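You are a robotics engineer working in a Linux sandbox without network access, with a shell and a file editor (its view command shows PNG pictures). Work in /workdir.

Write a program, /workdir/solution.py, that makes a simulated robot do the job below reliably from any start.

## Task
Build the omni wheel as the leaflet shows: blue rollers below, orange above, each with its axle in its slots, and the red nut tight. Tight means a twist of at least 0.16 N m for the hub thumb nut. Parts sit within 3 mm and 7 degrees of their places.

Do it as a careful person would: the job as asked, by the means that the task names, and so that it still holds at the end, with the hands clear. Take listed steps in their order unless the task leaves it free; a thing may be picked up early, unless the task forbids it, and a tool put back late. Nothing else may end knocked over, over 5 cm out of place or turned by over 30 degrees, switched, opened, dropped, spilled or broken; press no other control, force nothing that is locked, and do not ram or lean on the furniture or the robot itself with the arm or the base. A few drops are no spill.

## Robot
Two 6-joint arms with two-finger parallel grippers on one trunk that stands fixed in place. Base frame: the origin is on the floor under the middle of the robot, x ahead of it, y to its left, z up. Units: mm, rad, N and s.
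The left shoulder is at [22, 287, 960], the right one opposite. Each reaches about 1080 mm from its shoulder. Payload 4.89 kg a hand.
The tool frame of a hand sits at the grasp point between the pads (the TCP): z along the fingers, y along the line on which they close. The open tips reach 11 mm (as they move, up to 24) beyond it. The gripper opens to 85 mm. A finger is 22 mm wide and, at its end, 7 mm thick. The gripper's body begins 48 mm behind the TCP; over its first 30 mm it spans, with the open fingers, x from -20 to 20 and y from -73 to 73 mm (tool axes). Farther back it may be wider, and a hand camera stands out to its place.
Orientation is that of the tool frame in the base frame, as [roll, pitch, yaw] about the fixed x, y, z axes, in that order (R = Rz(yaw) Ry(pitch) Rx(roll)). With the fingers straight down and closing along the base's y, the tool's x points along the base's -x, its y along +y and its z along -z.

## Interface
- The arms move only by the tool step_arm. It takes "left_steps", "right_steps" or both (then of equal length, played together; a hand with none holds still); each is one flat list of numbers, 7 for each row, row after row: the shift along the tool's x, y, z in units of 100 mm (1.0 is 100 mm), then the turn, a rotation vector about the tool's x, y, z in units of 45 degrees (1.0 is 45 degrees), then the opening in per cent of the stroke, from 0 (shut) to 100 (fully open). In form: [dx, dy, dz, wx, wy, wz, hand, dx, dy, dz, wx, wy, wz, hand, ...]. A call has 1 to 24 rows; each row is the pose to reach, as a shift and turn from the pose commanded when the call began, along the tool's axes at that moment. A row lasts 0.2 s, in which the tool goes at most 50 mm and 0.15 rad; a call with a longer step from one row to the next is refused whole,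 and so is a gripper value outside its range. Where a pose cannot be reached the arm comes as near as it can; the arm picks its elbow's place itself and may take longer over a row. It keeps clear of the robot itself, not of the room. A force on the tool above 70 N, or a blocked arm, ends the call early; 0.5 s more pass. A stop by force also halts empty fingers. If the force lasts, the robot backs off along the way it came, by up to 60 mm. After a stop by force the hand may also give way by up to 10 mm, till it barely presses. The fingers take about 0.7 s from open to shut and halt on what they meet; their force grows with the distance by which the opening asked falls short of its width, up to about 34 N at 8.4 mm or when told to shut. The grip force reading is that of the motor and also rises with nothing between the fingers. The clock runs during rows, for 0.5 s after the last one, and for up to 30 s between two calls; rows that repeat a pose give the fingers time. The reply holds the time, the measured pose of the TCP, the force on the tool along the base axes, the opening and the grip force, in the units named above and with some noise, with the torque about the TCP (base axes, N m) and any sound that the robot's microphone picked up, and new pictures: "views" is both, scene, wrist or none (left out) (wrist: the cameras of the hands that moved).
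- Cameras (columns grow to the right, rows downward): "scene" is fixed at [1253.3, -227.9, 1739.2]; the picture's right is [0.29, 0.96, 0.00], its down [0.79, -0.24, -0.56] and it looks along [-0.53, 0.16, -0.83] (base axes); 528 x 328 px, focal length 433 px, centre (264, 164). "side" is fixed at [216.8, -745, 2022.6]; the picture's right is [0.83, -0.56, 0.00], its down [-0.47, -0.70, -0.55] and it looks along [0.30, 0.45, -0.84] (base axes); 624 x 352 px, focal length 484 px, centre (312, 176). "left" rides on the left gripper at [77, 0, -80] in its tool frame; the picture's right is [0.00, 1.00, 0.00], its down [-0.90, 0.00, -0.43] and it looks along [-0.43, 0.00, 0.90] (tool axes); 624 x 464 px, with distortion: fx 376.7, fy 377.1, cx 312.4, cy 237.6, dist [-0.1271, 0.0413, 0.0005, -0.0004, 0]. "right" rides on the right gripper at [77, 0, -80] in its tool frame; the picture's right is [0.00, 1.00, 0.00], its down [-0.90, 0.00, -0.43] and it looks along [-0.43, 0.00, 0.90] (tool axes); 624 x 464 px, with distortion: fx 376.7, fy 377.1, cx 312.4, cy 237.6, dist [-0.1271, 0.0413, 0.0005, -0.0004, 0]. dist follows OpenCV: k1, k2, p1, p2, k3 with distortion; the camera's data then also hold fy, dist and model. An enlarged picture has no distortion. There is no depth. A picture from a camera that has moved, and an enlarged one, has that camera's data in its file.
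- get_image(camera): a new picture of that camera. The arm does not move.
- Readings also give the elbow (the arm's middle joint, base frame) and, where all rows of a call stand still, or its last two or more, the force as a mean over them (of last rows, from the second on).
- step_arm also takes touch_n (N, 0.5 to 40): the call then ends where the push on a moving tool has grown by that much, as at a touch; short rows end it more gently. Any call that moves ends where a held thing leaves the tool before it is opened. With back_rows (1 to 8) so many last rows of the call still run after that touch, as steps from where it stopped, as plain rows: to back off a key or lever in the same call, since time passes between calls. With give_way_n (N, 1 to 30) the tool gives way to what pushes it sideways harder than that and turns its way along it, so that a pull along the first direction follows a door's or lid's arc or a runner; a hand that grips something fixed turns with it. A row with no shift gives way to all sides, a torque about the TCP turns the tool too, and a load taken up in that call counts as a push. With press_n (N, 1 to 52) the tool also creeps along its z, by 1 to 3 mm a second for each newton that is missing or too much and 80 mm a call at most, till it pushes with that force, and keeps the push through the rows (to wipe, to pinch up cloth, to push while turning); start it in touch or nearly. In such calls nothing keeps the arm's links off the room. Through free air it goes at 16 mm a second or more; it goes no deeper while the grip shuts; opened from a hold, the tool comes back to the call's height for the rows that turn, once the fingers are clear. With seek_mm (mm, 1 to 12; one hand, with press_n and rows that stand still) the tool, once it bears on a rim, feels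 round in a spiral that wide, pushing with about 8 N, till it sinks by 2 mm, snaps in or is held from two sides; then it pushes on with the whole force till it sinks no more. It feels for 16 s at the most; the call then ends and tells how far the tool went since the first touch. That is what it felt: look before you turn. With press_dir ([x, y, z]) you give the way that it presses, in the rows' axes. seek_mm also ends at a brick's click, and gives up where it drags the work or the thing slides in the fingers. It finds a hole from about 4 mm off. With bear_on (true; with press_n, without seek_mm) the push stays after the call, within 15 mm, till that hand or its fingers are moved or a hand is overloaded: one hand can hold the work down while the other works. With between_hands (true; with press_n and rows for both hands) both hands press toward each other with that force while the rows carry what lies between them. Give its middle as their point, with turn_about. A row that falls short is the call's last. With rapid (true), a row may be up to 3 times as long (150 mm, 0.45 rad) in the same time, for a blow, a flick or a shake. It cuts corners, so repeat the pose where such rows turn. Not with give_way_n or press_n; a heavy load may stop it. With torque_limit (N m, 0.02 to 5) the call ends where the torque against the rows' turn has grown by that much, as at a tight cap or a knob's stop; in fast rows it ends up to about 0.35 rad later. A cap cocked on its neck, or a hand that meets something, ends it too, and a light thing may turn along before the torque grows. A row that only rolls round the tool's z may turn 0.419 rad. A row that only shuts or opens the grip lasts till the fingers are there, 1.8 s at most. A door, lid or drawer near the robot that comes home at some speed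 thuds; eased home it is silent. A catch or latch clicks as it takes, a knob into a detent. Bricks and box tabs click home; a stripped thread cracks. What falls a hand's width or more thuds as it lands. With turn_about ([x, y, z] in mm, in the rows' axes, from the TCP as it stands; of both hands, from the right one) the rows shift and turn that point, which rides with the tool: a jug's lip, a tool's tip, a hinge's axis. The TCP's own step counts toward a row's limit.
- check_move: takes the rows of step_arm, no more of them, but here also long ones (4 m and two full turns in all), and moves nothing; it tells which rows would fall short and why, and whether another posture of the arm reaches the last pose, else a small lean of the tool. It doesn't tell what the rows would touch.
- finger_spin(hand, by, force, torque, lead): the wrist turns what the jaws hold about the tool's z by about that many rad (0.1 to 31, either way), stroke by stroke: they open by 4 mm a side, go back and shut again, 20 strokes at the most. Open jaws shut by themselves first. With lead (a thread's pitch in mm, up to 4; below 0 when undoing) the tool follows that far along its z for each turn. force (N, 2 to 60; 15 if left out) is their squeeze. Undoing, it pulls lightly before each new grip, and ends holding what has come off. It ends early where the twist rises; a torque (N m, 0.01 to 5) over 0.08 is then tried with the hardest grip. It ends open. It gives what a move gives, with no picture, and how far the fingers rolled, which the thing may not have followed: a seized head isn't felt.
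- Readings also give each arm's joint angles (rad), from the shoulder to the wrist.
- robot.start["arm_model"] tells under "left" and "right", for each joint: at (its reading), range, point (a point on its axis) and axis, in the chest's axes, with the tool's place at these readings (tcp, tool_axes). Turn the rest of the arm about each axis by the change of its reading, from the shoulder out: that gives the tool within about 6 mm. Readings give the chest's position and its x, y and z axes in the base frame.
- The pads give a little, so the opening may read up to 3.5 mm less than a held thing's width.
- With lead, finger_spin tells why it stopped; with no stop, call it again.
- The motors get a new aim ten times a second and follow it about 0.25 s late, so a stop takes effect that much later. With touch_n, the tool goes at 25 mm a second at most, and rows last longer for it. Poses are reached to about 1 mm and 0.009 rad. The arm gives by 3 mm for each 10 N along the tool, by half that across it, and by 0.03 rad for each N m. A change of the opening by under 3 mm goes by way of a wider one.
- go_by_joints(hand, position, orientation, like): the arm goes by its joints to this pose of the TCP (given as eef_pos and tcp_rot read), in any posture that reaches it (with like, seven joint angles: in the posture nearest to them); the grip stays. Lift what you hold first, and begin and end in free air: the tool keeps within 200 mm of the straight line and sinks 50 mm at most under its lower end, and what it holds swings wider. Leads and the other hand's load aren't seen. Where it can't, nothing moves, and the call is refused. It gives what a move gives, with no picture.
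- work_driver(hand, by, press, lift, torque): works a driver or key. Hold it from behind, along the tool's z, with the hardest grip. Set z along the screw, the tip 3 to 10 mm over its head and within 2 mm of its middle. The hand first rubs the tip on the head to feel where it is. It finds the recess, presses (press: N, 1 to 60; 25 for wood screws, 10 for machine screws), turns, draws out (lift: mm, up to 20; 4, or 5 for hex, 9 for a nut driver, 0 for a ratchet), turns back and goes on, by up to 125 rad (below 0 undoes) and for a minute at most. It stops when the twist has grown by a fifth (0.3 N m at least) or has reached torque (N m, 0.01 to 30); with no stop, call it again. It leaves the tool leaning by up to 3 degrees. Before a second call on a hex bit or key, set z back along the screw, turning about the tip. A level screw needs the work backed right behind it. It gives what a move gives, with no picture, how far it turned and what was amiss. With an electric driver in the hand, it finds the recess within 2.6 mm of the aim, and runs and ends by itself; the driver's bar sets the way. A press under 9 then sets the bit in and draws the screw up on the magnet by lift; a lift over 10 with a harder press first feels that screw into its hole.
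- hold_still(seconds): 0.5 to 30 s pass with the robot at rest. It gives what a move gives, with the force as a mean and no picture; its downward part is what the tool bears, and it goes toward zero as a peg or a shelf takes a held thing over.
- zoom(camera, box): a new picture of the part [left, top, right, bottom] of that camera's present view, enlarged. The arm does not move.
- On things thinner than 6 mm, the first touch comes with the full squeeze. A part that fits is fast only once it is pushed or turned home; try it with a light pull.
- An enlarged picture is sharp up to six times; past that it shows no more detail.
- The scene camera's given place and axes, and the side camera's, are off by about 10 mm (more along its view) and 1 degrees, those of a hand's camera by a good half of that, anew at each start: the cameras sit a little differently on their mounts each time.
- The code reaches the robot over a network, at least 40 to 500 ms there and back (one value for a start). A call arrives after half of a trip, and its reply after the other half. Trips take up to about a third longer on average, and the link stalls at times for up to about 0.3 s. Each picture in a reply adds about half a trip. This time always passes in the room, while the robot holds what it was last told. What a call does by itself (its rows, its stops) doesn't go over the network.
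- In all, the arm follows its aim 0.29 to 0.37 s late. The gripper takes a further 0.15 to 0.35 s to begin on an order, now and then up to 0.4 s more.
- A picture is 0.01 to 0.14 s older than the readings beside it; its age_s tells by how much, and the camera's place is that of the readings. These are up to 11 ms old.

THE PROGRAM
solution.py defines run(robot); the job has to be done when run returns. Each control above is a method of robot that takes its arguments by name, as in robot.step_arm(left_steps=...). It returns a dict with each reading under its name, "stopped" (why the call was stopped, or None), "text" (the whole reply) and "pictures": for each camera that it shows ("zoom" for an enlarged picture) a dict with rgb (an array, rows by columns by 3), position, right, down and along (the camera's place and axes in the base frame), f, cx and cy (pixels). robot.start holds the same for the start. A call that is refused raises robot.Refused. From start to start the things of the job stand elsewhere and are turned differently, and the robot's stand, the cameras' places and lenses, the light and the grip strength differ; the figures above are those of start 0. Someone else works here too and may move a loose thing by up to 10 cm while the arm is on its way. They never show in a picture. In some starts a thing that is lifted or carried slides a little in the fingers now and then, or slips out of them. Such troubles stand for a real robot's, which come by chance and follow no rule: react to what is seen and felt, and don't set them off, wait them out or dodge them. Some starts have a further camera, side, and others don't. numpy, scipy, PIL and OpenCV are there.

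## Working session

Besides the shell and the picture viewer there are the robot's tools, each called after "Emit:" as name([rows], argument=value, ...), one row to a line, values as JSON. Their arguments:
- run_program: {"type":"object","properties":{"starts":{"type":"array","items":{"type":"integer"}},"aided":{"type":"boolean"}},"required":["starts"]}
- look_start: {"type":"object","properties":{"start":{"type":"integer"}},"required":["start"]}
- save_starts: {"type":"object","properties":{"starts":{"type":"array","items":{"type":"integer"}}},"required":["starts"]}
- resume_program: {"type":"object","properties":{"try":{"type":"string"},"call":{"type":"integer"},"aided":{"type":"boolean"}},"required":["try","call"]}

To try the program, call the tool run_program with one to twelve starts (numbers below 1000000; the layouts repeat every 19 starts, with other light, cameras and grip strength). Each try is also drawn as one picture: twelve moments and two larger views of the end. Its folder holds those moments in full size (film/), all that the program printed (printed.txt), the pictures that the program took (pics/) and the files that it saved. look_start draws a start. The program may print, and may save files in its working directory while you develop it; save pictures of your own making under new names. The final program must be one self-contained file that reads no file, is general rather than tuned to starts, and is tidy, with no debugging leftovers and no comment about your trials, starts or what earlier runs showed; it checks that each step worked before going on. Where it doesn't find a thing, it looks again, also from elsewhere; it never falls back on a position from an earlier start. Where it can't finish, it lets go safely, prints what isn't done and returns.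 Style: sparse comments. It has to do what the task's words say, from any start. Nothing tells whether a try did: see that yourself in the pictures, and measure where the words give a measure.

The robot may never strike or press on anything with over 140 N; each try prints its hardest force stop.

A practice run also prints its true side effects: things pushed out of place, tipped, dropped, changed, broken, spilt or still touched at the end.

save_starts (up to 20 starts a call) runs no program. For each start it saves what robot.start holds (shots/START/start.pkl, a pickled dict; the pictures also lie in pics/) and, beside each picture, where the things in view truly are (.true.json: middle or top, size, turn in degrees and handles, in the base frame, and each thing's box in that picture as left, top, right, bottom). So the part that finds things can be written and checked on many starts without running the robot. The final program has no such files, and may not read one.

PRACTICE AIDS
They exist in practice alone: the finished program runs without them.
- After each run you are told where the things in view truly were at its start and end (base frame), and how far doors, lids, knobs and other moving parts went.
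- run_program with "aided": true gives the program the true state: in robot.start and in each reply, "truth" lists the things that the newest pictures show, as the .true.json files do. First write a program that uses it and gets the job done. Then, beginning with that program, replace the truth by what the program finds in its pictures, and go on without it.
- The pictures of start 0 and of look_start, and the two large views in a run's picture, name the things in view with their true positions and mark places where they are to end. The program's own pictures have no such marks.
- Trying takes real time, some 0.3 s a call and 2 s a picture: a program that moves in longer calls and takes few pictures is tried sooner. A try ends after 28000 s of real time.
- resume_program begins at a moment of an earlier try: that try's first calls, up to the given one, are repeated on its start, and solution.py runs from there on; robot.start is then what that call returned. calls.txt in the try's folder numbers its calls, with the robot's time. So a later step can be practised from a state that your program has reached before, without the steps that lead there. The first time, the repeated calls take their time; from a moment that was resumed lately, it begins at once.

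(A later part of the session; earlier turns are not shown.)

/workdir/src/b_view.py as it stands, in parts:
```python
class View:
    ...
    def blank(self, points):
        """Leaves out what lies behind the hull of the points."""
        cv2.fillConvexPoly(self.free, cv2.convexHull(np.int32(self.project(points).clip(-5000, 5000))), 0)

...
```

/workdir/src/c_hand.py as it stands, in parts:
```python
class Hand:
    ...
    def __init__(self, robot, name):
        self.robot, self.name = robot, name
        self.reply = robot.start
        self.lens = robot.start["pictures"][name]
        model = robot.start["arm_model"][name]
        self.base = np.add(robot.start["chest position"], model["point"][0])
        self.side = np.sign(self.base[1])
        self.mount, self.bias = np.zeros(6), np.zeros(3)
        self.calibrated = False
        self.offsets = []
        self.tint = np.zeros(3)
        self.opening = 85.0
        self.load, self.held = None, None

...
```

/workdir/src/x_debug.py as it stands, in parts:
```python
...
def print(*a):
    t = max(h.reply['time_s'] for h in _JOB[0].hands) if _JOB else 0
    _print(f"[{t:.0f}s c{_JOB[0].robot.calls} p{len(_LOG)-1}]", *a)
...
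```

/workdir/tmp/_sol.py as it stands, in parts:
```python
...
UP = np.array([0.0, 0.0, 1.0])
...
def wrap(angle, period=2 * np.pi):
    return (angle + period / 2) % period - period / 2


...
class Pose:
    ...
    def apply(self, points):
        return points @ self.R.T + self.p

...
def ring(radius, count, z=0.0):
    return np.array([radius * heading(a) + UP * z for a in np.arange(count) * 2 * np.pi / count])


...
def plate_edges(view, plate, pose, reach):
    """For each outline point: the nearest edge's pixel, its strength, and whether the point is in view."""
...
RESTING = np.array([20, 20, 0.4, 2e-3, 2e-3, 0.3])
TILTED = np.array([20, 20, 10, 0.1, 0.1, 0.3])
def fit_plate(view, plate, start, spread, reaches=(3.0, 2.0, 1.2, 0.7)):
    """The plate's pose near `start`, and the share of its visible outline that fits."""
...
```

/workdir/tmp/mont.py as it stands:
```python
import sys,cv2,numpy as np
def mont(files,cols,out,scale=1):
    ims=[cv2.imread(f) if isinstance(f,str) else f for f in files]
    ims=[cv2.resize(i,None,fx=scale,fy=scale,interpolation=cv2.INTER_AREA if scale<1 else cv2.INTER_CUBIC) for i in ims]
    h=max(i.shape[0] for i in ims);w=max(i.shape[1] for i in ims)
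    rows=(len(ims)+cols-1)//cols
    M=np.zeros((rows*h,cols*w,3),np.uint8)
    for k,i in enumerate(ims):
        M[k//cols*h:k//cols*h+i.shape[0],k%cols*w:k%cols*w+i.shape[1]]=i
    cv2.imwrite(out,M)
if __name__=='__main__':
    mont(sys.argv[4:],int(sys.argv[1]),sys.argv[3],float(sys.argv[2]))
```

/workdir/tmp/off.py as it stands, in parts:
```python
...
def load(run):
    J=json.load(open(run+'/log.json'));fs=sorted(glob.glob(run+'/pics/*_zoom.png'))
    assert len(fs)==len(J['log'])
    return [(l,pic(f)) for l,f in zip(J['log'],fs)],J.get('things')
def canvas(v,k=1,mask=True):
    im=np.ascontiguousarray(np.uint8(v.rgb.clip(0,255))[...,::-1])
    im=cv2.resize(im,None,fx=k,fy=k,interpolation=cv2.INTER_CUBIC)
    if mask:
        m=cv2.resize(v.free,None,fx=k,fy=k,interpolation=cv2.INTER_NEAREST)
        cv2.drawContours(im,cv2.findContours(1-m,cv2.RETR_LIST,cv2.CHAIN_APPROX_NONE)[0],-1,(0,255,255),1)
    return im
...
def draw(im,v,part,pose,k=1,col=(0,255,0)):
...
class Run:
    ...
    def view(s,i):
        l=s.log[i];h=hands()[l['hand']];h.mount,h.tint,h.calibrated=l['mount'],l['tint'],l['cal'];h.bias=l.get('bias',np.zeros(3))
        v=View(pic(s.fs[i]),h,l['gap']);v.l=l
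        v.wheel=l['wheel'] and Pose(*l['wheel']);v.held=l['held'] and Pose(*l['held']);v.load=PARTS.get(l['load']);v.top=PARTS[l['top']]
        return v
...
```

```bash
cd /workdir && for s in 4 8 1 17; do echo == $s; cut -c1-330 runs/010_start$s/printed.txt | head -50; done
```

```text
== 4
[84s c42 p15]   down [-0.6 -0.6 -0.1] [-1.  -0.4  1.9] [ 1.2  0.2 25.2] [ 0.006  0.001 -1.   ]
[89s c46 p16]   plate [-1.03  0.05 23.47] -35.7 [0.002 0.003 1.   ]
[89s c46 p16] done plate_on spoke plate
[120s c62 p20]   down [-0.4  0.4  0.1] [ 0.7 -0.9  1.9] [ 0.7  0.3 24.1] [-0.003  0.    -1.   ]
[125s c66 p21]   plate [-0.57  0.21  9.8 ] -0.0 [-0.002  0.003  1.   ]
[125s c66 p21] done plate_on cover plate
[147s c78 p25] variant 0 held [ 0.4  0.3 19.6] [-0.011  0.015 -1.   ] True [647.8 -38.5 788.2]
[151s c80 p25] touch [0.8 0.3 0.6] F [ 0.7 -0.4  1. ] None T [-0.02 -0.03 -0.01] g 31.6 {'stopped': "stopped in row 7 (right hand): the force on the tool changed by as much as was asked; the commanded pose now lies on the row's line, as far along as the tool got", 'stopped in row 7 (right hand)': "the force on the to
[155s c81 p25] turn [-0.9  1.1 -5.1] F [-2.4  1.4  6. ] None T [0.   0.05 0.04] g 31.6 {}
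[159s c82 p25] turn [ 0.1  1.5 -5.5] F [2.3 2.1 4.4] None T [-0.03  0.01  0.03] g 31.6 {}
[163s c83 p25] turn [ 1.   0.2 -5.7] F [ 2.4 -1.6  4. ] None T [-0.05  0.05  0.07] g 31.6 {}
[163s c84 p26]    look True [647.9 -39.  788.2] 4.0 nut [ 0.7  0.8 26.2] [0.01 0.   1.  ] 0.61
[167s c86 p26] pull [ 0.1  1.4 -6. ] F [-0.4 -0.5 -3.4] [-0.34, -0.59, -3.01] T [ 0.   -0.02 -0.02] g 31.6 {}
[169s c87 p26] back [ 0.1  1.4 -6.1] F [-1.1 -0.2  2.1] None T [ 0.01  0.03 -0.03] g 31.6 {}
[236s c88 p26] spin [-2.   0.2 -8.2] F [0.3 0.5 0.2] [-0.01, -0.15, -0.02] T [0.   0.03 0.  ] g 47.5 {'fingers rolled': 15.882, 'strokes': 6}
[236s c89 p27]    look True [646.  -38.4 788.2] -1.2 nut [ 0.2  0.1 22.3] [0.01 0.01 1.  ] 0.7
[303s c90 p27] spin [ -1.5  -0.8 -10.1] F [-0.3 -0.2 -0.9] [-0.17, -0.22, -0.1] T [ 0.01  0.   -0.02] g 47.5 {'fingers rolled': 15.708, 'strokes': 6}
[303s c91 p28]    look True [644.5 -39.2 788.3] -6.9 nut [ 0.3  0.1 19.4] [0.01 0.01 1.  ] 0.76
[370s c92 p28] spin [ 0.6  3.1 -9.8] F [0.7 0.5 0.3] [-0.27, -0.27, 0.05] T [-0.01  0.01 -0.01] g 47.5 {'fingers rolled': 15.708, 'strokes': 6}
[370s c93 p29]    look True [645.4 -36.  788.3] 50.8 nut [ 0.3  0.5 19. ] [0.01 0.01 1.  ] 0.72
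[436s c94 p29] spin [ 0.   0.3 -8.7] F [-0.1 -0.9  0.2] [-0.35, -0.22, 0.07] T [-0.02  0.01 -0.01] g 47.5 {'fingers rolled': 12.584, 'strokes': 6}
[436s c95 p30]    look True [645.1 -35.1 788.5] 52.9 nut [ 0.5  0.2 19. ] [0.01 0.01 1.  ] 0.74
[450s c99 p30] press [  0.9  -0.1 -17.7] F [-3.9 -4.  24.3] [-3.72, -3.89, 20.0] T [-0.2   0.23 -0.16] g 31.2 {}
[451s c100 p30] limit 0.2 yaw -0.03 [  0.9  -0.1 -17.7] F [ 0.4 -0.9  2.5] None T [ 0.    0.01 -0.14] g 31.2 {'stopped': 'stopped in row 3 (right hand): the torque grew by the amount asked; the commanded pose is now the measured one', 'stopped in row 3 (right hand)': 'the torque grew by the amount asked; the commanded pose is no
[453s c101 p30] still [  1.   -0.1 -17.7] F [0.3 0.  0.7] [-0.05, 0.27, 0.49] T [-0.03  0.   -0.1 ] g 31.2 {}
[454s c103 p31]    look True [645.2 -34.6 788. ] 54.8 nut [ 0.7 -0.5 19.1] [ 0. -0.  1.] 0.78
[461s c106 p31] press [  1.3  -0.9 -16.8] F [-2.6 -3.9 25.3] [-2.98, -2.84, 20.24] T [-0.05  0.14 -0.16] g 31.1 {}
[462s c107 p31] limit 0.35 yaw -0.08 [  1.   -1.2 -17.6] F [-0.1  1.   2.4] None T [ 0.02  0.01 -0.13] g 30.9 {'stopped': 'stopped in row 4 (right hand): the torque grew by the amount asked; the commanded pose is now the measured one', 'stopped in row 4 (right hand)': 'the torque grew by the amount asked; the commanded pose is n
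[464s c108 p31] still [  1.1  -1.2 -17.6] F [-0.4 -0.9  0.2] [-0.84, -0.04, 0.52] T [-0.03 -0.03 -0.1 ] g 30.9 {}
[465s c110 p32]    look True [644.6 -34.3 788.1] 57.1 nut [ 1.  -0.8 19.3] [ 0. -0.  1.] 0.76
[472s c113 p32] press [  0.9  -0.3 -17.7] F [-6.1 -3.  23.5] [-5.45, -3.04, 20.01] T [-0.06  0.18 -0.17] g 31.3 {}
[474s c114 p32] limit 0.6 yaw -0.13 [  1.9   0.5 -17.6] F [-1.  -0.3  3.5] None T [-0.06  0.12 -0.2 ] g 30.9 {'stopped': 'stopped in row 3 (right hand): the torque grew by the amount asked; the commanded pose is now the measured one', 'stopped in row 3 (right hand)': 'the torque grew by the amount asked; the commanded pose is no
[475s c115 p32] still [  1.9   0.5 -17.6] F [ 1.  -0.3 -0.3] [0.11, 0.51, 0.34] T [ 0.01  0.04 -0.09] g 30.9 {}
[477s c117 p33]    look True [645.2 -33.  788. ] 55.0 nut [ 0.8 -0.6 19.2] [ 0. -0.  1.] 0.77
== 8
[81s c43 p15]   down [-0.7 -0.1 -0.5] [-0.4 -0.1 -0.1] [ 0.6  0.2 25.1] [ 0.003  0.003 -1.   ]
[87s c47 p16]   plate [-0.99  0.27 23.3 ] -35.8 [ 0.004 -0.001  1.   ]
[87s c47 p16] done plate_on spoke plate
[116s c63 p20]   down [ 0.9 -1.1  0.2] [-2.1  0.4  6.7] [ 0.7  0.1 25.7] [ 0.    -0.004 -1.   ]
[122s c67 p21]   plate [ 0.61 -1.27  9.64] -1.3 [-0.003  0.001  1.   ]
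[122s c67 p21] done plate_on cover plate
[141s c79 p25] variant 0 held [-0.9  0.1 19.4] [-0.001 -0.003 -1.   ] True [686.5 -72.4 788.7]
[146s c82 p25] touch [-0.6  0.6  1. ] F [0.1 0.4 0.8] None T [ 0.01 -0.03  0.01] g 31.7 {'stopped': "stopped in row 8 (right hand): the force on the tool changed by as much as was asked; the commanded pose now lies on the row's line, as far along as the tool got", 'stopped in row 8 (right hand)': "the force on the to
[150s c83 p25] turn [ 1.1 -0.2  0.8] F [ 0.9 -1.1  3.1] None T [-0.04 -0.01  0.  ] g 31.7 {}
[154s c84 p25] turn [-0.5 -0.1 -4.9] F [-0.2  0.3 -1.1] None T [ 0.01  0.   -0.05] g 31.6 {}
[158s c85 p25] turn [ 0.1  0.5 -5.3] F [-3.  -0.4  4.1] None T [-0.05  0.07  0.07] g 31.6 {}
[158s c86 p26]    look True [688.8 -70.6 788.9] 29.1 nut [-0.   0.2 25.9] [0.01 0.01 1.  ] 0.77
[161s c88 p26] pull [-2.6 -1.8 -5.3] F [1.  1.2 0.1] [0.69, 1.61, -0.01] T [ 0.05 -0.01 -0.03] g 31.6 {}
[163s c89 p26] back [-2.6 -1.8 -5.3] F [0.1 0.3 1.6] None T [0.01 0.03 0.  ] g 31.6 {}
[227s c90 p26] spin [-3.4 -1.9 -7.9] F [ 0.1 -0.3  0.7] [-0.33, -0.06, 0.05] T [-0.02 -0.06  0.01] g 47.2 {'fingers rolled': 15.882, 'strokes': 6}
[227s c91 p27]    look True [687.6 -71.  788.9] 25.9 nut [-0.   0.3 22.8] [0.01 0.   1.  ] 0.81
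[291s c92 p27] spin [ -2.3  -1.  -10.1] F [-0.4 -0.4 -0.5] [0.11, -0.17, -0.18] T [0.02 0.01 0.02] g 47.2 {'fingers rolled': 15.708, 'strokes': 6}
[291s c93 p28]    look True [687.6 -70.8 788.7] 20.6 nut [ 0.   0.4 19.8] [0.01 0.   1.  ] 0.81
[357s c94 p28] spin [ -2.3  -0.9 -12.4] F [ 0.1  0.1 -0.8] [0.14, 0.15, -0.68] T [-0.03  0.    0.  ] g 47.2 {'fingers rolled': 15.708, 'strokes': 6}
[357s c95 p29]    look True [687.3 -70.5 789.1] 28.0 nut [ 0.3  0.1 19.1] [ 0.01 -0.    1.  ] 0.78
[422s c96 p29] spin [ -2.   -1.7 -14.3] F [-0.2  0.  -0.4] [0.19, -0.08, -0.71] T [-0.01  0.02  0.03] g 47.2 {'fingers rolled': 15.708, 'strokes': 6}
[422s c97 p30]    look True [686.7 -71.6 788.8] 69.1 nut [ 0.4  0.4 19.1] [ 0.01 -0.    1.  ] 0.74
[436s c101 p30] press [ -0.6   0.1 -19.2] F [-5.7 -2.3 25.8] [-4.47, -2.29, 19.78] T [-0.15  0.28 -0.09] g 31.3 {}
[437s c102 p30] limit 0.2 yaw -0.01 [ -0.3   0.2 -19.1] F [-1.3 -1.3  4.8] None T [ 0.    0.03 -0.1 ] g 31.3 {'stopped': 'stopped in row 2 (right hand): the torque grew by the amount asked; the commanded pose is now the measured one', 'stopped in row 2 (right hand)': 'the torque grew by the amount asked; the commanded pose is no
[438s c103 p30] still [ -0.3   0.2 -19.1] F [-0.5 -0.5  4.8] [-1.3, -0.43, 3.87] T [ 0.    0.05 -0.14] g 31.3 {}
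[440s c105 p31]    look True [687.3 -71.2 788.9] 70.5 nut [ 0.3 -0.2 18.7] [0. 0. 1.] 0.85
[446s c108 p31] press [ -0.8  -0.2 -19.3] F [-5.1 -3.4 25.4] [-3.1, -3.09, 19.44] T [-0.12  0.24 -0.14] g 31.1 {}
[447s c109 p31] limit 0.35 yaw -0.02 [ -0.8  -0.2 -19.3] F [-1.2 -0.3  3.1] None T [ 0.02  0.04 -0.16] g 30.7 {'stopped': 'stopped in row 3 (right hand): the torque grew by the amount asked; the commanded pose is now the measured one', 'stopped in row 3 (right hand)': 'the torque grew by the amount asked; the commanded pose is n
[448s c110 p31] still [ -0.8  -0.2 -19.3] F [-0.1  0.   0.3] [0.0, 0.17, 0.41] T [ 0.02  0.01 -0.11] g 30.7 {}
[450s c112 p32]    look True [687.4 -70.9 789. ] 72.3 nut [ 0.3 -0.2 18.8] [ 0.01 -0.    1.  ] 0.82
[456s c115 p32] press [  0.9  -0.1 -19.3] F [-4.8 -3.9 23.4] [-3.96, -2.6, 19.34] T [-0.07  0.25 -0.09] g 30.9 {}
[457s c116 p32] limit 0.6 yaw -0.13 [  1.5   0.  -19.2] F [ 0.3 -0.8  1.7] None T [ 0.03  0.03 -0.11] g 31.2 {'stopped': 'stopped in row 4 (right hand): the torque grew by the amount asked; the commanded pose is now the measured one', 'stopped in row 4 (right hand)': 'the torque grew by the amount asked; the commanded pose is no
[459s c117 p32] still [  1.6  -0.  -19.2] F [-0.4  0.  -0.7] [0.01, 0.26, 0.63] T [ 0.02 -0.01 -0.07] g 31.2 {}
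[460s c119 p33]    look True [688.5 -69.5 788.6] 71.0 nut [ 0.2 -0.1 18.6] [ 0.   -0.01  1.  ] 0.82
== 1
[98s c52 p18]   down [ 2.5 -1.  -0.3] [-0.9 -0.8  1.7] [ 2.1  0.1 26.8] [ 0.    -0.001 -1.   ]
[104s c56 p19]   plate [ 2.26 -1.06 23.44] 35.9 [ 0.001 -0.003  1.   ]
[104s c56 p19] done plate_on spoke plate
[133s c71 p23]   down [0.8 0.2 8.6] [ 0.   0.1 -1.9] [-0.9  0.1 22.3] [ 0.001 -0.001 -1.   ]
Traceback (most recent call last):
  File "solution.py", line 1367, in run
    job.until_done(job.plate_on, COVER)
    ~~~~~~~~~~~~~~^^^^^^^^^^^^^^^^^^^^^
  File "solution.py", line 1333, in _duntil
    _until(self, step, *a, **k)
    ~~~~~~^^^^^^^^^^^^^^^^^^^^^
  File "solution.py", line 1142, in until_done
    if step(*args):
       ~~~~^^^^^^^
  File "solution.py", line 1277, in plate_on
    raise GiveUp("plate stuck")
<run_path>.GiveUp: plate stuck
== 17
[87s c45 p15]   down [ 0.4  0.3 -0.1] [-0.2  0.7  0.7] [-1.8 -0.  25.5] [ 0.    -0.005 -1.   ]
[93s c49 p16]   plate [ 0.82  0.4  23.09] -35.9 [ 0.001 -0.004  1.   ]
[93s c49 p16] done plate_on spoke plate
[121s c63 p20]   down [-0.8  0.5  9.1] [-0.6  0.1  0.2] [ 0.7  0.  21.8] [ 0.    -0.006 -1.   ]
Traceback (most recent call last):
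  File "solution.py", line 1367, in run
    job.until_done(job.plate_on, COVER)
    ~~~~~~~~~~~~~~^^^^^^^^^^^^^^^^^^^^^
  File "solution.py", line 1333, in _duntil
    _until(self, step, *a, **k)
    ~~~~~~^^^^^^^^^^^^^^^^^^^^^
  File "solution.py", line 1142, in until_done
    if step(*args):
       ~~~~^^^^^^^
  File "solution.py", line 1277, in plate_on
    raise GiveUp("plate stuck")
<run_path>.GiveUp: plate stuck
```

View /workdir/runs/010_start17/film.png

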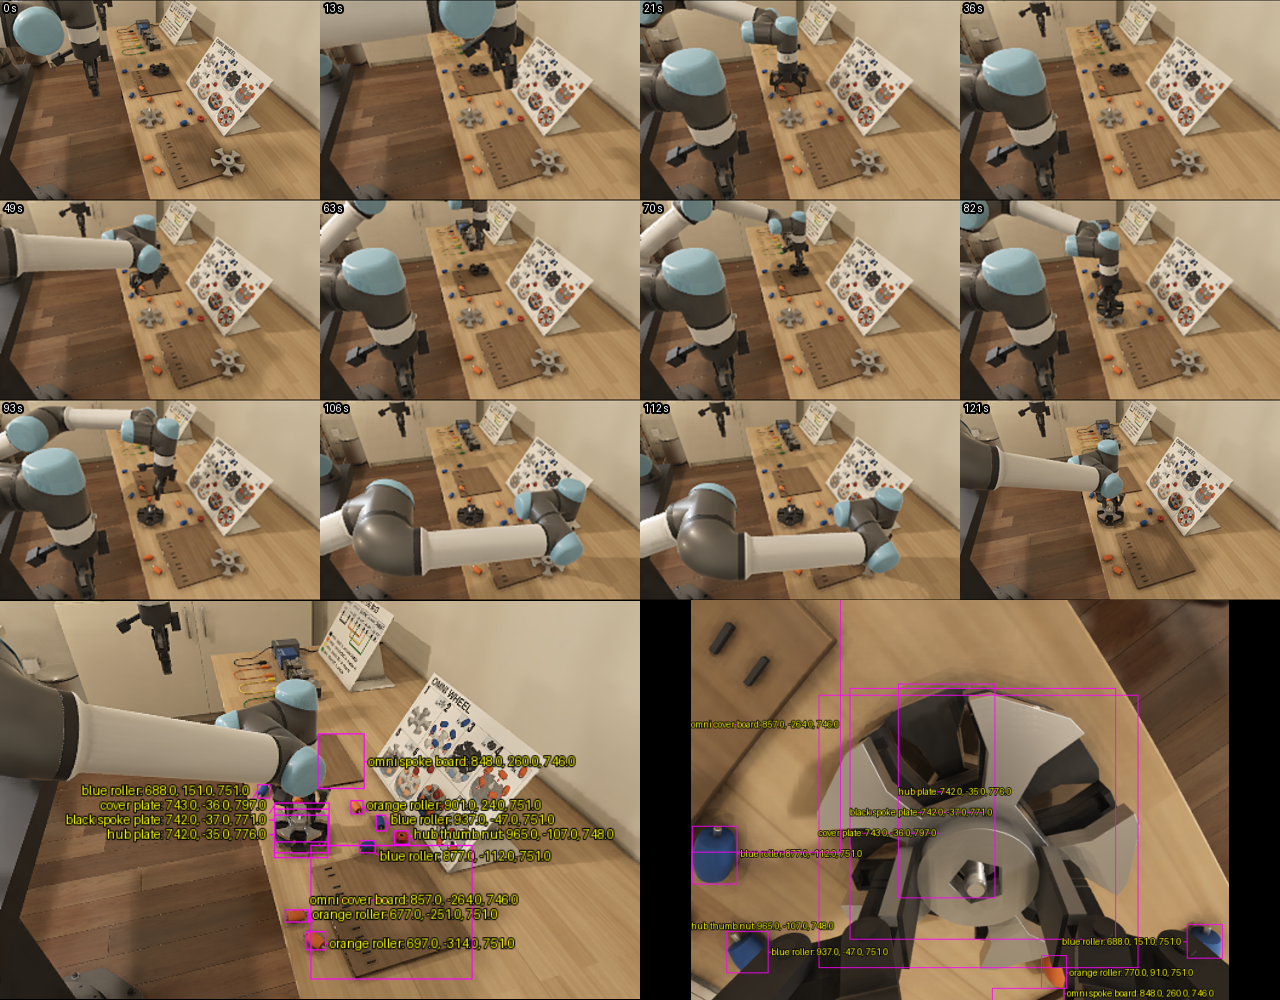

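```bash
cd /workdir && nproc && cat tmp/off.py show.py ed.py && python3 - <<'E'
import pickle
for s in (4,8,1,17):
    L=pickle.load(open(f'runs/010_start{s}/log.pkl','rb'))
    print(s,[(i,l['hand'][0],l['by'][-1][:9],round(l['t'])) for i,l in enumerate(L)][:26])
E
grep -il "crack\|sound" runs/010_start4/*.txt; tail -n 12 runs/010_start4/calls.txt | cut -c1-250
```

```text
2
import json,glob,pickle,sys,os,types
import numpy as np,cv2
sys.path.insert(0,'/workdir/tmp')
from mont import mont
np.set_printoptions(suppress=True,linewidth=200,precision=2)
S=types.ModuleType('sol');sys.modules['sol']=S
src=''.join(open(f).read() for f in sorted(glob.glob('/workdir/src/[a-w]_*.py')))
open('/workdir/tmp/_sol.py','w').write(src)
exec(compile(src,'/workdir/tmp/_sol.py','exec'),S.__dict__)
globals().update({k:v for k,v in S.__dict__.items() if not k.startswith('__')})
def pic(f):
    d=json.load(open(f[:-4]+'.json'));d['rgb']=cv2.imread(f)[...,::-1];return d
def hands(start=0):
    r=types.SimpleNamespace(start=pickle.load(open(f'/workdir/shots/{start%19}/start.pkl','rb')))
    return {n:Hand(r,n) for n in ('left','right')}
def load(run):
    J=json.load(open(run+'/log.json'));fs=sorted(glob.glob(run+'/pics/*_zoom.png'))
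    assert len(fs)==len(J['log'])
    return [(l,pic(f)) for l,f in zip(J['log'],fs)],J.get('things')
def canvas(v,k=1,mask=True):
    im=np.ascontiguousarray(np.uint8(v.rgb.clip(0,255))[...,::-1])
    im=cv2.resize(im,None,fx=k,fy=k,interpolation=cv2.INTER_CUBIC)
    if mask:
        m=cv2.resize(v.free,None,fx=k,fy=k,interpolation=cv2.INTER_NEAREST)
        cv2.drawContours(im,cv2.findContours(1-m,cv2.RETR_LIST,cv2.CHAIN_APPROX_NONE)[0],-1,(0,255,255),1)
    return im
def poly(im,v,pts,k=1,col=(0,255,0),closed=True):
    p=(v.project(pts)+.5)*k-.5
    cv2.polylines(im,[np.int32(p*16)],closed,col,1,cv2.LINE_AA,4)
def draw(im,v,part,pose,k=1,col=(0,255,0)):
    if isinstance(part,Plate):
        poly(im,v,pose.apply(part.outline),k,col)
        if part.boss_radius: poly(im,v,pose.apply(ring(part.boss_radius,36,part.boss_height)),k,col)
    else:
        prof=[(15.85,8),(6,8)] if part.name=='thumb nut' else BARREL[:-1]
        P=np.concatenate([ring(r,48,s*z) for r,z in prof for s in (1,-1)])
        px=(v.project(pose.apply(P))+.5)*k-.5
        cv2.polylines(im,[cv2.convexHull(np.int32(px*16))],True,col,1,cv2.LINE_AA,4)
        if part.name=='thumb nut':
            poly(im,v,pose.apply(ring(15.85,48,8)),k,col);poly(im,v,pose.apply(ring(6,48,8)),k,col)
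        else:
            for s in (1,-1): poly(im,v,pose.apply(ring(2,16,22.5*s)),k,col)
def dots(im,v,rays,k=1,col=(255,0,255)):
    for p in (v.project(v.camera.p+rays*100)+.5)*k-.5: cv2.circle(im,tuple(np.int32(p*16)),12,col,-1,cv2.LINE_AA,4)
PARTS={p.name:p for p in (HUB,SPOKE,COVER,BLUE,ORANGE,NUT)}
class Run:
    def __init__(s,run):
        s.dir=run if '/' in run else glob.glob(f'/workdir/runs/{run}*')[0]
        s.log=pickle.load(open(s.dir+'/log.pkl','rb'));s.fs=sorted(glob.glob(s.dir+'/pics/*_zoom.png'))
    def view(s,i):
        l=s.log[i];h=hands()[l['hand']];h.mount,h.tint,h.calibrated=l['mount'],l['tint'],l['cal'];h.bias=l.get('bias',np.zeros(3))
        v=View(pic(s.fs[i]),h,l['gap']);v.l=l
        v.wheel=l['wheel'] and Pose(*l['wheel']);v.held=l['held'] and Pose(*l['held']);v.load=PARTS.get(l['load']);v.top=PARTS[l['top']]
        return v
    def show(s,ids,cols=3,k=1,out='tmp/m1.png',over=True):
        ims=[]
        for i in ids:
            v=s.view(i);im=canvas(v,k,over)
            nx=s.log[min(i+1,len(s.log)-1)]
            if over and nx['wheel']: draw(im,v,PARTS[nx['top']],Pose(*nx['wheel']),k)
            if over and v.load and nx['held']: draw(im,v,v.load,v.tool@Pose(*nx['held']),k,(255,0,255))
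            cv2.putText(im,f"{i} {v.l['by'][-1]} {v.l['by'][-2]}",(4,14),0,.5,(255,255,255),1);ims.append(im)
        mont(ims,cols,out)
def edots(im,v,part,pose,k):
    rows,off,found,seen=round_edges(v,part,pose,1.0)
    q=pose.apply(rows[:,:3]+rows[:,3:6]*(off*found)[:,None])
    for p,f,s,kind in zip((v.project(q)+.5)*k-.5,found,seen,rows[:,6]):
        if f or s: cv2.circle(im,tuple(np.int32(p*16)),20,((255,0,255),(255,255,0),(0,255,255))[int(kind)] if f else (0,0,255),-1,cv2.LINE_AA,4)
import sys;sys.path.insert(0,'/workdir/tmp')
from off import *
a=sys.argv[1:];over=True;cols=3;k=1
if '-n' in a: a.remove('-n');over=False
for x in list(a):
    if x.startswith('k='): k=float(x[2:]);a.remove(x)
    if x.startswith('c='): cols=int(x[2:]);a.remove(x)
Run(a[0]).show([int(i) for i in a[1:]],cols,k,over=over)
def sub(f,a,b,c=1):
    f='/workdir/src/'+f;s=open(f).read();assert a in s,(f,a);open(f,'w').write(s.replace(a,b) if c==0 else s.replace(a,b,c))
def between(f,a,b,new):
    f='/workdir/src/'+f;s=open(f).read();i=s.index(a);j=s.index(b,i+1) if b else len(s);open(f,'w').write(s[:i]+new+s[j:])
4 [(0, 'l', 'overview', 4), (1, 'l', 'overview', 6), (2, 'r', 'overview', 11), (3, 'r', 'overview', 14), (4, 'l', 'view_of', 22), (5, 'l', 'view_of', 26), (6, 'l', 'view_of', 28), (7, 'l', 'view_of', 32), (8, 'r', 'view_of', 39), (9, 'r', 'view_of', 44), (10, 'r', 'view_of', 46), (11, 'r', 'view_of', 50), (12, 'l', 'view_of', 60), (13, 'l', 'view_of', 63), (14, 'l', 'pick', 66), (15, 'l', 'plate_on', 76), (16, 'l', 'view_of', 89), (17, 'r', 'view_of', 96), (18, 'r', 'view_of', 99), (19, 'r', 'pick', 101), (20, 'r', 'plate_on', 112), (21, 'r', 'view_of', 125), (22, 'r', 'view_of', 127), (23, 'r', 'view_of', 131), (24, 'r', 'pick', 133), (25, 'r', 'run', 147)]
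8 [(0, 'l', 'overview', 4), (1, 'l', 'overview', 6), (2, 'r', 'overview', 11), (3, 'r', 'overview', 13), (4, 'l', 'view_of', 21), (5, 'l', 'view_of', 25), (6, 'l', 'view_of', 27), (7, 'l', 'view_of', 30), (8, 'r', 'view_of', 38), (9, 'r', 'view_of', 42), (10, 'r', 'view_of', 44), (11, 'r', 'view_of', 47), (12, 'l', 'view_of', 58), (13, 'l', 'view_of', 61), (14, 'l', 'pick', 63), (15, 'l', 'plate_on', 73), (16, 'l', 'view_of', 87), (17, 'r', 'view_of', 94), (18, 'r', 'view_of', 97), (19, 'r', 'pick', 99), (20, 'r', 'plate_on', 109), (21, 'r', 'view_of', 122), (22, 'r', 'view_of', 124), (23, 'r', 'view_of', 126), (24, 'r', 'pick', 129), (25, 'r', 'run', 141)]
1 [(0, 'l', 'overview', 4), (1, 'l', 'overview', 6), (2, 'r', 'overview', 12), (3, 'r', 'overview', 14), (4, 'l', 'view_of', 22), (5, 'l', 'view_of', 26), (6, 'l', 'view_of', 29), (7, 'l', 'view_of', 32), (8, 'r', 'view_of', 40), (9, 'r', 'view_of', 44), (10, 'r', 'view_of', 46), (11, 'r', 'view_of', 50), (12, 'l', 'view_of', 61), (13, 'l', 'view_of', 64), (14, 'l', 'view_of', 67), (15, 'l', 'view_of', 69), (16, 'l', 'view_of', 73), (17, 'l', 'pick', 75), (18, 'l', 'plate_on', 87), (19, 'l', 'view_of', 104), (20, 'r', 'view_of', 111), (21, 'r', 'view_of', 114), (22, 'r', 'pick', 116), (23, 'r', 'plate_on', 126)]
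17 [(0, 'l', 'overview', 4), (1, 'l', 'overview', 6), (2, 'r', 'overview', 11), (3, 'r', 'overview', 13), (4, 'l', 'view_of', 21), (5, 'l', 'view_of', 25), (6, 'l', 'view_of', 28), (7, 'l', 'view_of', 31), (8, 'r', 'view_of', 39), (9, 'r', 'view_of', 43), (10, 'r', 'view_of', 46), (11, 'r', 'view_of', 49), (12, 'l', 'view_of', 60), (13, 'l', 'view_of', 63), (14, 'l', 'pick', 66), (15, 'l', 'plate_on', 76), (16, 'l', 'view_of', 93), (17, 'r', 'view_of', 100), (18, 'r', 'view_of', 104), (19, 'r', 'pick', 106), (20, 'r', 'plate_on', 116)]
107 462.3 s step_arm
108 463.8 s step_arm
109 465.4 s step_arm
110 465.6 s zoom
111 467.2 s step_arm
112 468.9 s step_arm
113 471.8 s step_arm
114 473.5 s step_arm
115 475.2 s step_arm
116 477.0 s step_arm
117 477.2 s zoom
118 478.9 s step_arm
```

```bash
cd /workdir && cat > tmp/t9.py <<'E'
import sys;sys.path.insert(0,'/workdir/tmp')
from off import *
ims=[]
def blank_plate(v,plate,pose):
    for k in range(5):
        n=len(plate.outline)//5
        arm=np.roll(plate.outline,-(k*n+n//2),0)[:n]
        arm=arm*1.01
        v.blank(pose.apply(np.r_[arm,arm-UP*plate.thickness]))
    v.blank(pose.apply(np.r_[ring(28,10),ring(28,10,-plate.thickness)]))
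for run,ids in (('010_start4',(15,20)),('010_start8',(15,20)),('010_start1',(18,23)),('010_start17',(15,20))):
    R=Run(run)
    for i in ids:
        v=R.view(i)
        pose,q=fit_plate(v,v.load,v.tool@v.held,TILTED,(4,3,2,1.2,.7))
        blank_plate(v,v.load,pose)
        w,q2=fit_plate(v,v.top,v.wheel,RESTING)
        print(run,i,v.load.name,round(q,2),(pose.p-v.wheel.p).round(1),'wheel',round(q2,2),(w.p-v.wheel.p).round(2),np.degrees(wrap(w.yaw-v.wheel.yaw)).round(1),plate_edges(v,v.top,w,1.5)[2].sum())
        im=canvas(v);draw(im,v,v.top,w);ims.append(im)
mont(ims,3,'tmp/m1.png')
E
python3 tmp/t9.py
```

```text
010_start4 15 spoke plate 0.91 [ 0.8 -0.1 89.9] wheel 0.0 [0. 0. 0.] 0.0 103
010_start4 20 cover plate 0.93 [-1.4  1.5 52.1] wheel 0.84 [ 0.04 -0.18 -0.03] -0.0 155
010_start8 15 spoke plate 0.92 [-0.1 -2.  89. ] wheel 0.0 [0. 0. 0.] 0.0 111
010_start8 20 cover plate 0.9 [ 0.5  1.8 52.9] wheel 0.78 [0.03 0.1  0.23] 0.1 138Traceback (most recent call last):
  File "/workdir/tmp/t9.py", line 15, in <module>
    pose,q=fit_plate(v,v.load,v.tool@v.held,TILTED,(4,3,2,1.2,.7))
                              ~~~~~~^~~~~~~
  File "/workdir/tmp/_sol.py", line 89, in __matmul__
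    return Pose(self.p + self.R @ other.p, self.R @ other.R)
                                  ^^^^^^^
AttributeError: 'NoneType' object has no attribute 'p'
```

View /workdir/tmp/m1.png

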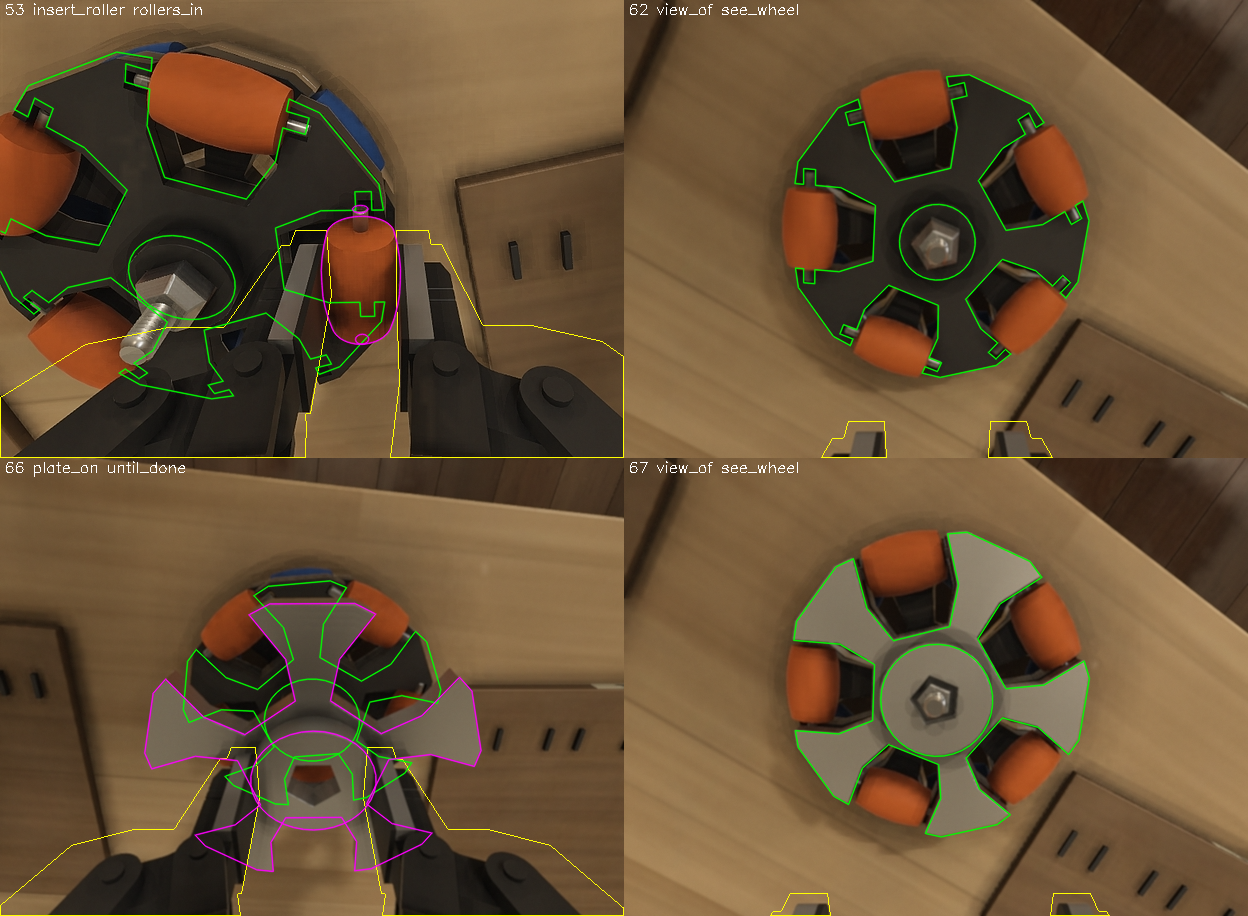

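```bash
cd /workdir && sed -i "s#glob.glob(f'/workdir/runs/{run}\*')\[0\]#sorted(glob.glob(f'/workdir/runs/{run}*'))[0]#" tmp/off.py && python3 tmp/t9.py
```

```text
010_start4 15 spoke plate 0.91 [ 0.8 -0.1 89.9] wheel 0.0 [0. 0. 0.] 0.0 103
010_start4 20 cover plate 0.93 [-1.4  1.5 52.1] wheel 0.84 [ 0.04 -0.18 -0.03] -0.0 155
010_start8 15 spoke plate 0.92 [-0.1 -2.  89. ] wheel 0.0 [0. 0. 0.] 0.0 111
010_start8 20 cover plate 0.9 [ 0.5  1.8 52.9] wheel 0.78 [0.03 0.1  0.23] 0.1 138
010_start1 18 spoke plate 0.87 [-1.  -0.7 88.8] wheel 0.0 [0. 0. 0.] 0.0 112
010_start1 23 cover plate 0.9 [ 2.2  4.3 51. ] wheel 0.95 [ 0.09 -0.15  0.13] 0.0 180
010_start17 15 spoke plate 0.87 [ 0.   0.3 91.4] wheel 0.0 [0. 0. 0.] 0.0 115
010_start17 20 cover plate 0.9 [-0.6 -0.5 53.1] wheel 0.78 [ 0.04 -0.19 -0.01] -0.0 128
```

View /workdir/tmp/m1.png

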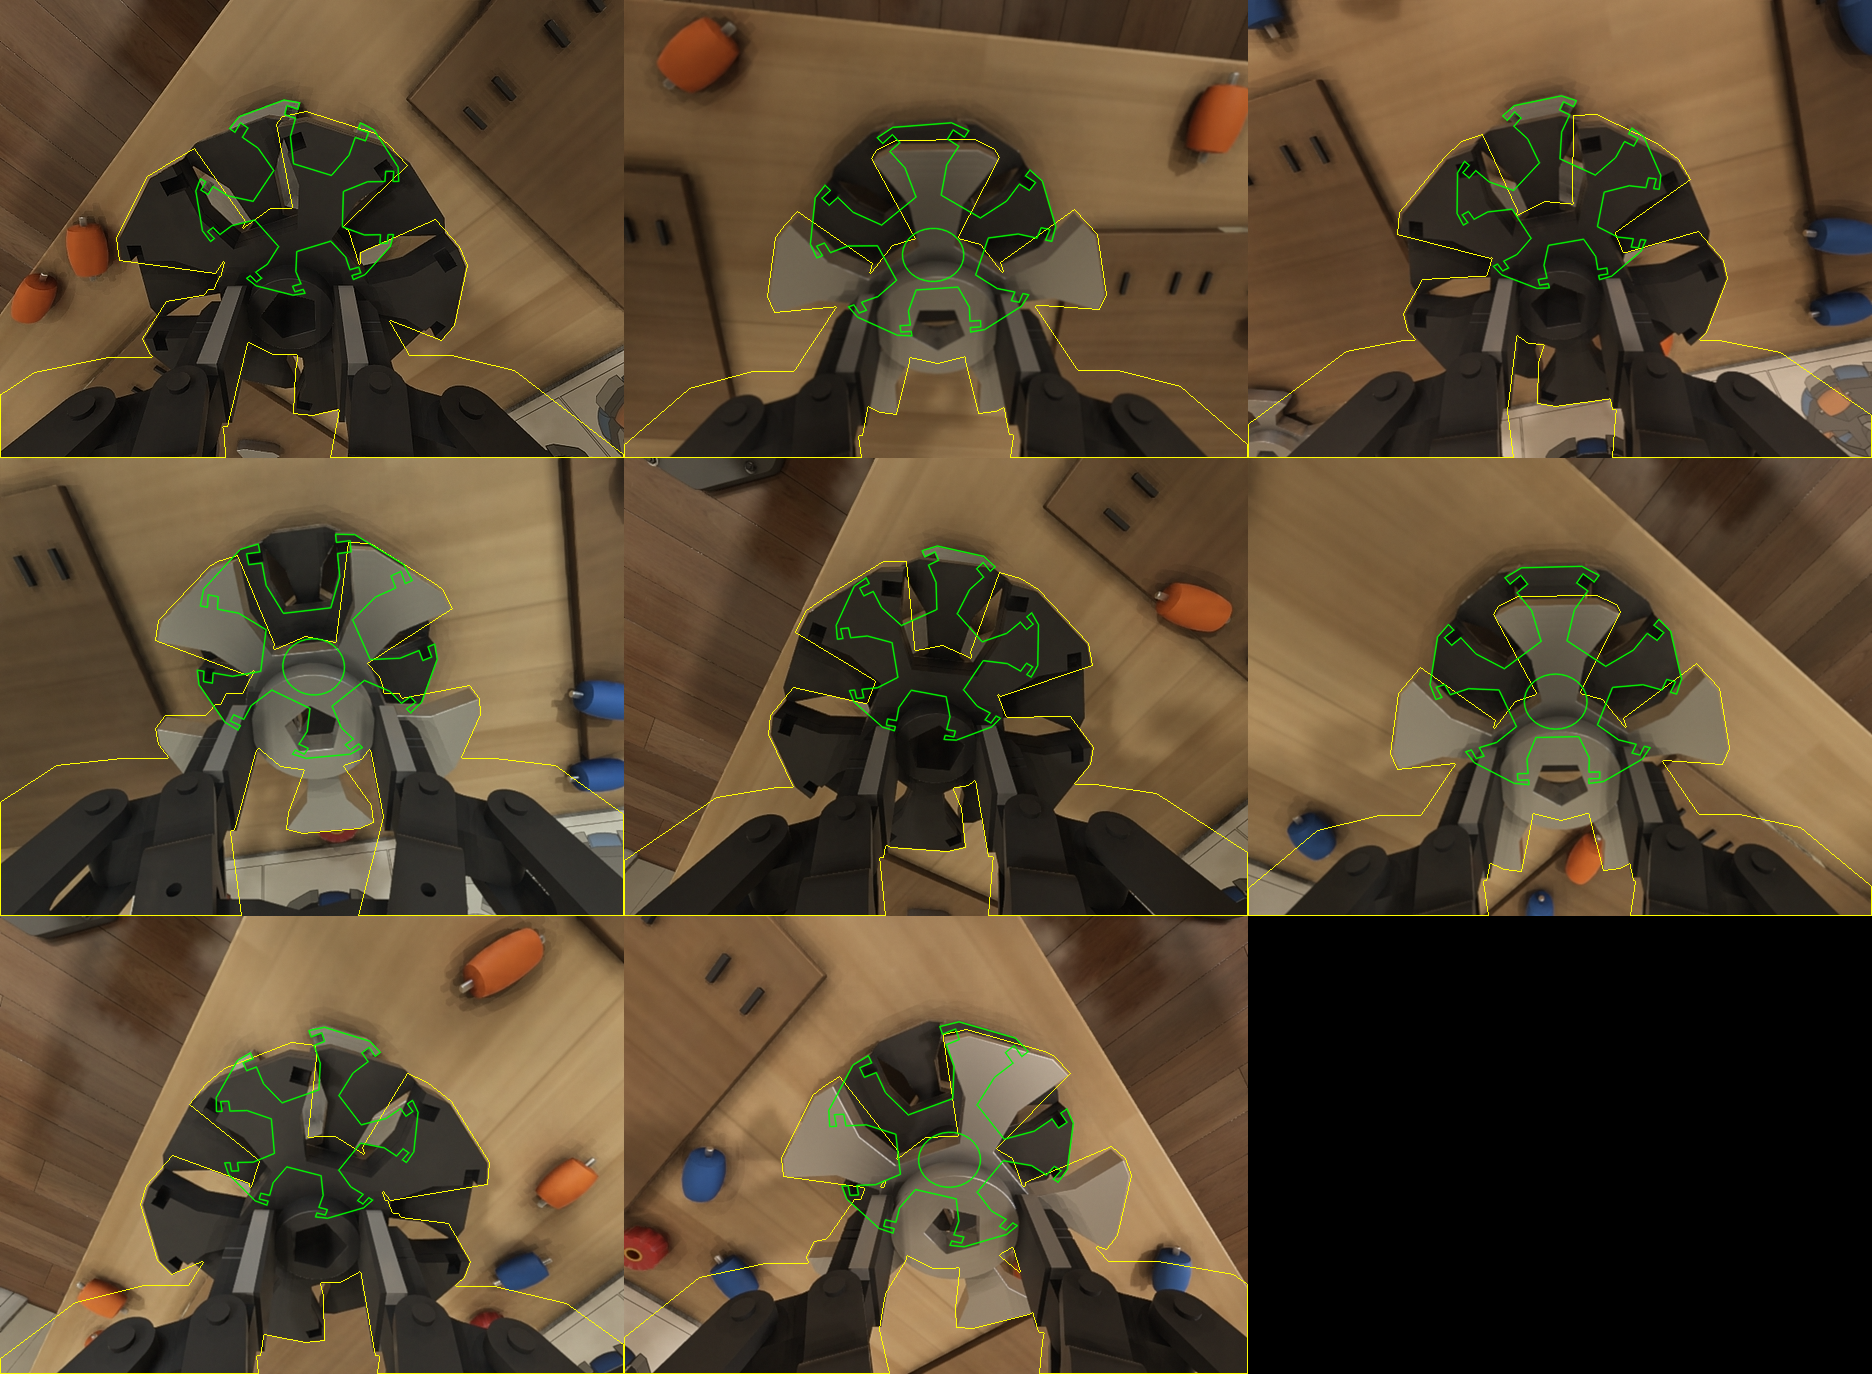

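```bash
cd /workdir && ls shots/1 shots/1/pics && python3 - <<'E'
import json,glob,numpy as np
np.set_printoptions(suppress=True,precision=0)
for s in range(19):
    T={}
    for f in glob.glob(f'shots/{s}/pics/*.true.json'):
        d=json.load(open(f)); d=d if isinstance(d,list) else d.get('things',d)
        for t in d: T[(t['name'],tuple(t.get('middle',t.get('top'))))]=t
    L=[t for (n,_),t in T.items() if 'leaflet' in n]
    if s==1: print(L, sorted({n for n,_ in T}))
    if not L: print(s,'no leaflet');continue
    l=L[0];m=np.array(l['middle'])
    P=[(round(m[0]-p[0]),n,round(p[1]-m[1])) for (n,p) in T if ('roller' in n or 'nut' in n or 'plate' in n) and abs(p[1]-m[1])<260]
    print(s,m,l.get('size'),[v for k,v in l.items() if 'turn' in k],sorted(P)[:2])
E
```

```text
shots/1:
pics
start.pkl

shots/1/pics:
000_left.json
000_left.png
000_left.true.json
000_right.json
000_right.png
000_right.true.json
000_scene.json
000_scene.png
000_scene.true.json
000_side.json
000_side.png
000_side.true.jsonTraceback (most recent call last):
  File "<stdin>", line 7, in <module>
TypeError: 'NoneType' object is not iterable
```

```bash
cd /workdir && python3 - <<'E'
import json,glob,numpy as np
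np.set_printoptions(suppress=True,precision=0)
d=json.load(open('shots/17/pics/000_scene.true.json')); print(str(d)[:500])
for s in range(19):
    T={}
    for f in glob.glob(f'shots/{s}/pics/*.true.json'):
        d=json.load(open(f)); d=d if isinstance(d,list) else d.get('things',d)
        for t in d:
            k=[k for k in t if k.startswith(('middle','top'))][0]
            T[(t['name'],tuple(t[k]))]=t
    L=[(p,t) for (n,p),t in T.items() if 'leaflet' in n]
    if s==1: print(sorted({n for n,_ in T}))
    if not L: print(s,'no leaflet');continue
    m,l=L[0];m=np.array(m)
    P=[(round(m[0]-p[0]),n,round(p[1]-m[1])) for (n,p) in T if ('roller' in n or 'nut' in n or 'plate' in n) and abs(p[1]-m[1])<260]
    print(s,m,[v for k,v in l.items() if 'turn' in k or 'size' in k],sorted(P)[:2])
E
```

```text
{'time_s': 0.0, 'things': [{'name': 'hub plate', 'centre': [741.0, -35.0, 776.0], 'size': [119.0, 124.0, 71.0], 'yaw': -73.0, 'tilt': 0, 'foot_top_z': [740.0, 811.0], 'box': [226, 176, 270, 211]}, {'name': 'black spoke plate', 'centre': [895.0, 348.0, 764.0], 'size': [122.0, 124.0, 33.0], 'yaw': -92.0, 'tilt': 0, 'foot_top_z': [748.0, 781.0], 'box': [246, 103, 279, 125]}, {'name': 'cover plate', 'centre': [963.0, -354.0, 758.0], 'size': [119.0, 124.0, 20.0], 'yaw': -47.0, 'tilt': 0, 'foot_top_z'Traceback (most recent call last):
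  File "<stdin>", line 9, in <module>
IndexError: list index out of range
```

```bash
cd /workdir && python3 - <<'E'
import json,glob,numpy as np
np.set_printoptions(suppress=True,precision=0)
for s in range(19):
    T={}
    for f in glob.glob(f'shots/{s}/pics/*.true.json'):
        for t in json.load(open(f))['things']:
            if 'centre' in t: T[(t['name'],tuple(t['centre']))]=t
    L=[(p,t) for (n,p),t in T.items() if 'leaflet' in n]
    if s==1: print(sorted({n for n,_ in T}))
    far=max((p[0],n,p[1]) for (n,p) in T if ('roller' in n or 'nut' in n or 'plate' in n))
    if not L: print(s,'no leaflet',far);continue
    m,l=L[0];m=np.array(m)
    P=[(round(m[0]-p[0]),n,round(p[1]-m[1])) for (n,p) in T if ('roller' in n or 'nut' in n or 'plate' in n) and abs(p[1]-m[1])<260]
    print(s,m,l['size'],l['yaw'],l['tilt'],l['foot_top_z'],sorted(P)[:2])
E
```

```text
0 no leaflet (908.0, 'blue roller', 127.0)
['black spoke plate', 'blue roller', 'cover plate', 'hub plate', 'hub thumb nut', 'omni cover board', 'omni spoke board', 'orange roller']
1 no leaflet (855.0, 'orange roller', -460.0)
2 no leaflet (1011.0, 'orange roller', -338.0)
3 no leaflet (997.0, 'orange roller', 190.0)
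4 no leaflet (865.0, 'orange roller', -136.0)
5 no leaflet (815.0, 'orange roller', -228.0)
6 no leaflet (871.0, 'black spoke plate', 361.0)
7 no leaflet (933.0, 'cover plate', -380.0)
8 no leaflet (835.0, 'cover plate', -365.0)
9 no leaflet (934.0, 'blue roller', 400.0)
10 no leaflet (976.0, 'orange roller', -355.0)
11 no leaflet (971.0, 'blue roller', -7.0)
12 no leaflet (958.0, 'blue roller', -465.0)
13 no leaflet (972.0, 'blue roller', 109.0)
14 no leaflet (876.0, 'hub thumb nut', 15.0)
15 no leaflet (839.0, 'black spoke plate', 399.0)
16 no leaflet (973.0, 'orange roller', -274.0)
17 no leaflet (965.0, 'hub thumb nut', -107.0)
18 no leaflet (904.0, 'blue roller', -350.0)
```

```bash
cd /workdir && cat > tmp/t10.py <<'E'
import sys;sys.path.insert(0,'/workdir/tmp')
from off import *
ims=[]
for s in (8,17,2,13,11,16):
    f=f'shots/{s}/pics/000_scene.png';d=json.load(open(f[:-4]+'.json'));im=cv2.imread(f)
    im=cv2.resize(im,None,fx=2,fy=2,interpolation=cv2.INTER_CUBIC)
    R=np.array([d['right'],d['down'],d['along']]);P=np.array(d['position'])
    def pr(p):
        q=R@(np.array(p,float)-P);return tuple(np.int32((q[:2]/q[2]*d['f']+[d['cx'],d['cy']])*2))
    for x in (800,900,1000,1100,1200):
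        cv2.line(im,pr([x,-400,740]),pr([x,400,740]),(0,255,0),1);cv2.putText(im,str(x),pr([x,-400,740]),0,.4,(0,255,255),1)
    cv2.putText(im,str(s),(5,15),0,.6,(255,255,255),1)
    print(s,P.round(),d['along'])
    ims.append(im[:, 200:1056])
mont(ims,2,'tmp/m1.png')
E
python3 tmp/t10.py
```

```text
8 [1093. -368. 1697.] [-0.4668, 0.2561, -0.8465]
17 [ 574. -752. 1432.] [0.214, 0.742, -0.6353]
2 [ 782. -571. 1629.] [-0.1139, 0.5376, -0.8355]
13 [1315. -197. 1665.] [-0.5565, 0.1748, -0.8123]
11 [1283.  218. 1626.] [-0.4963, -0.2746, -0.8235]
16 [ 459.  872. 1445.] [0.3363, -0.696, -0.6344]
```

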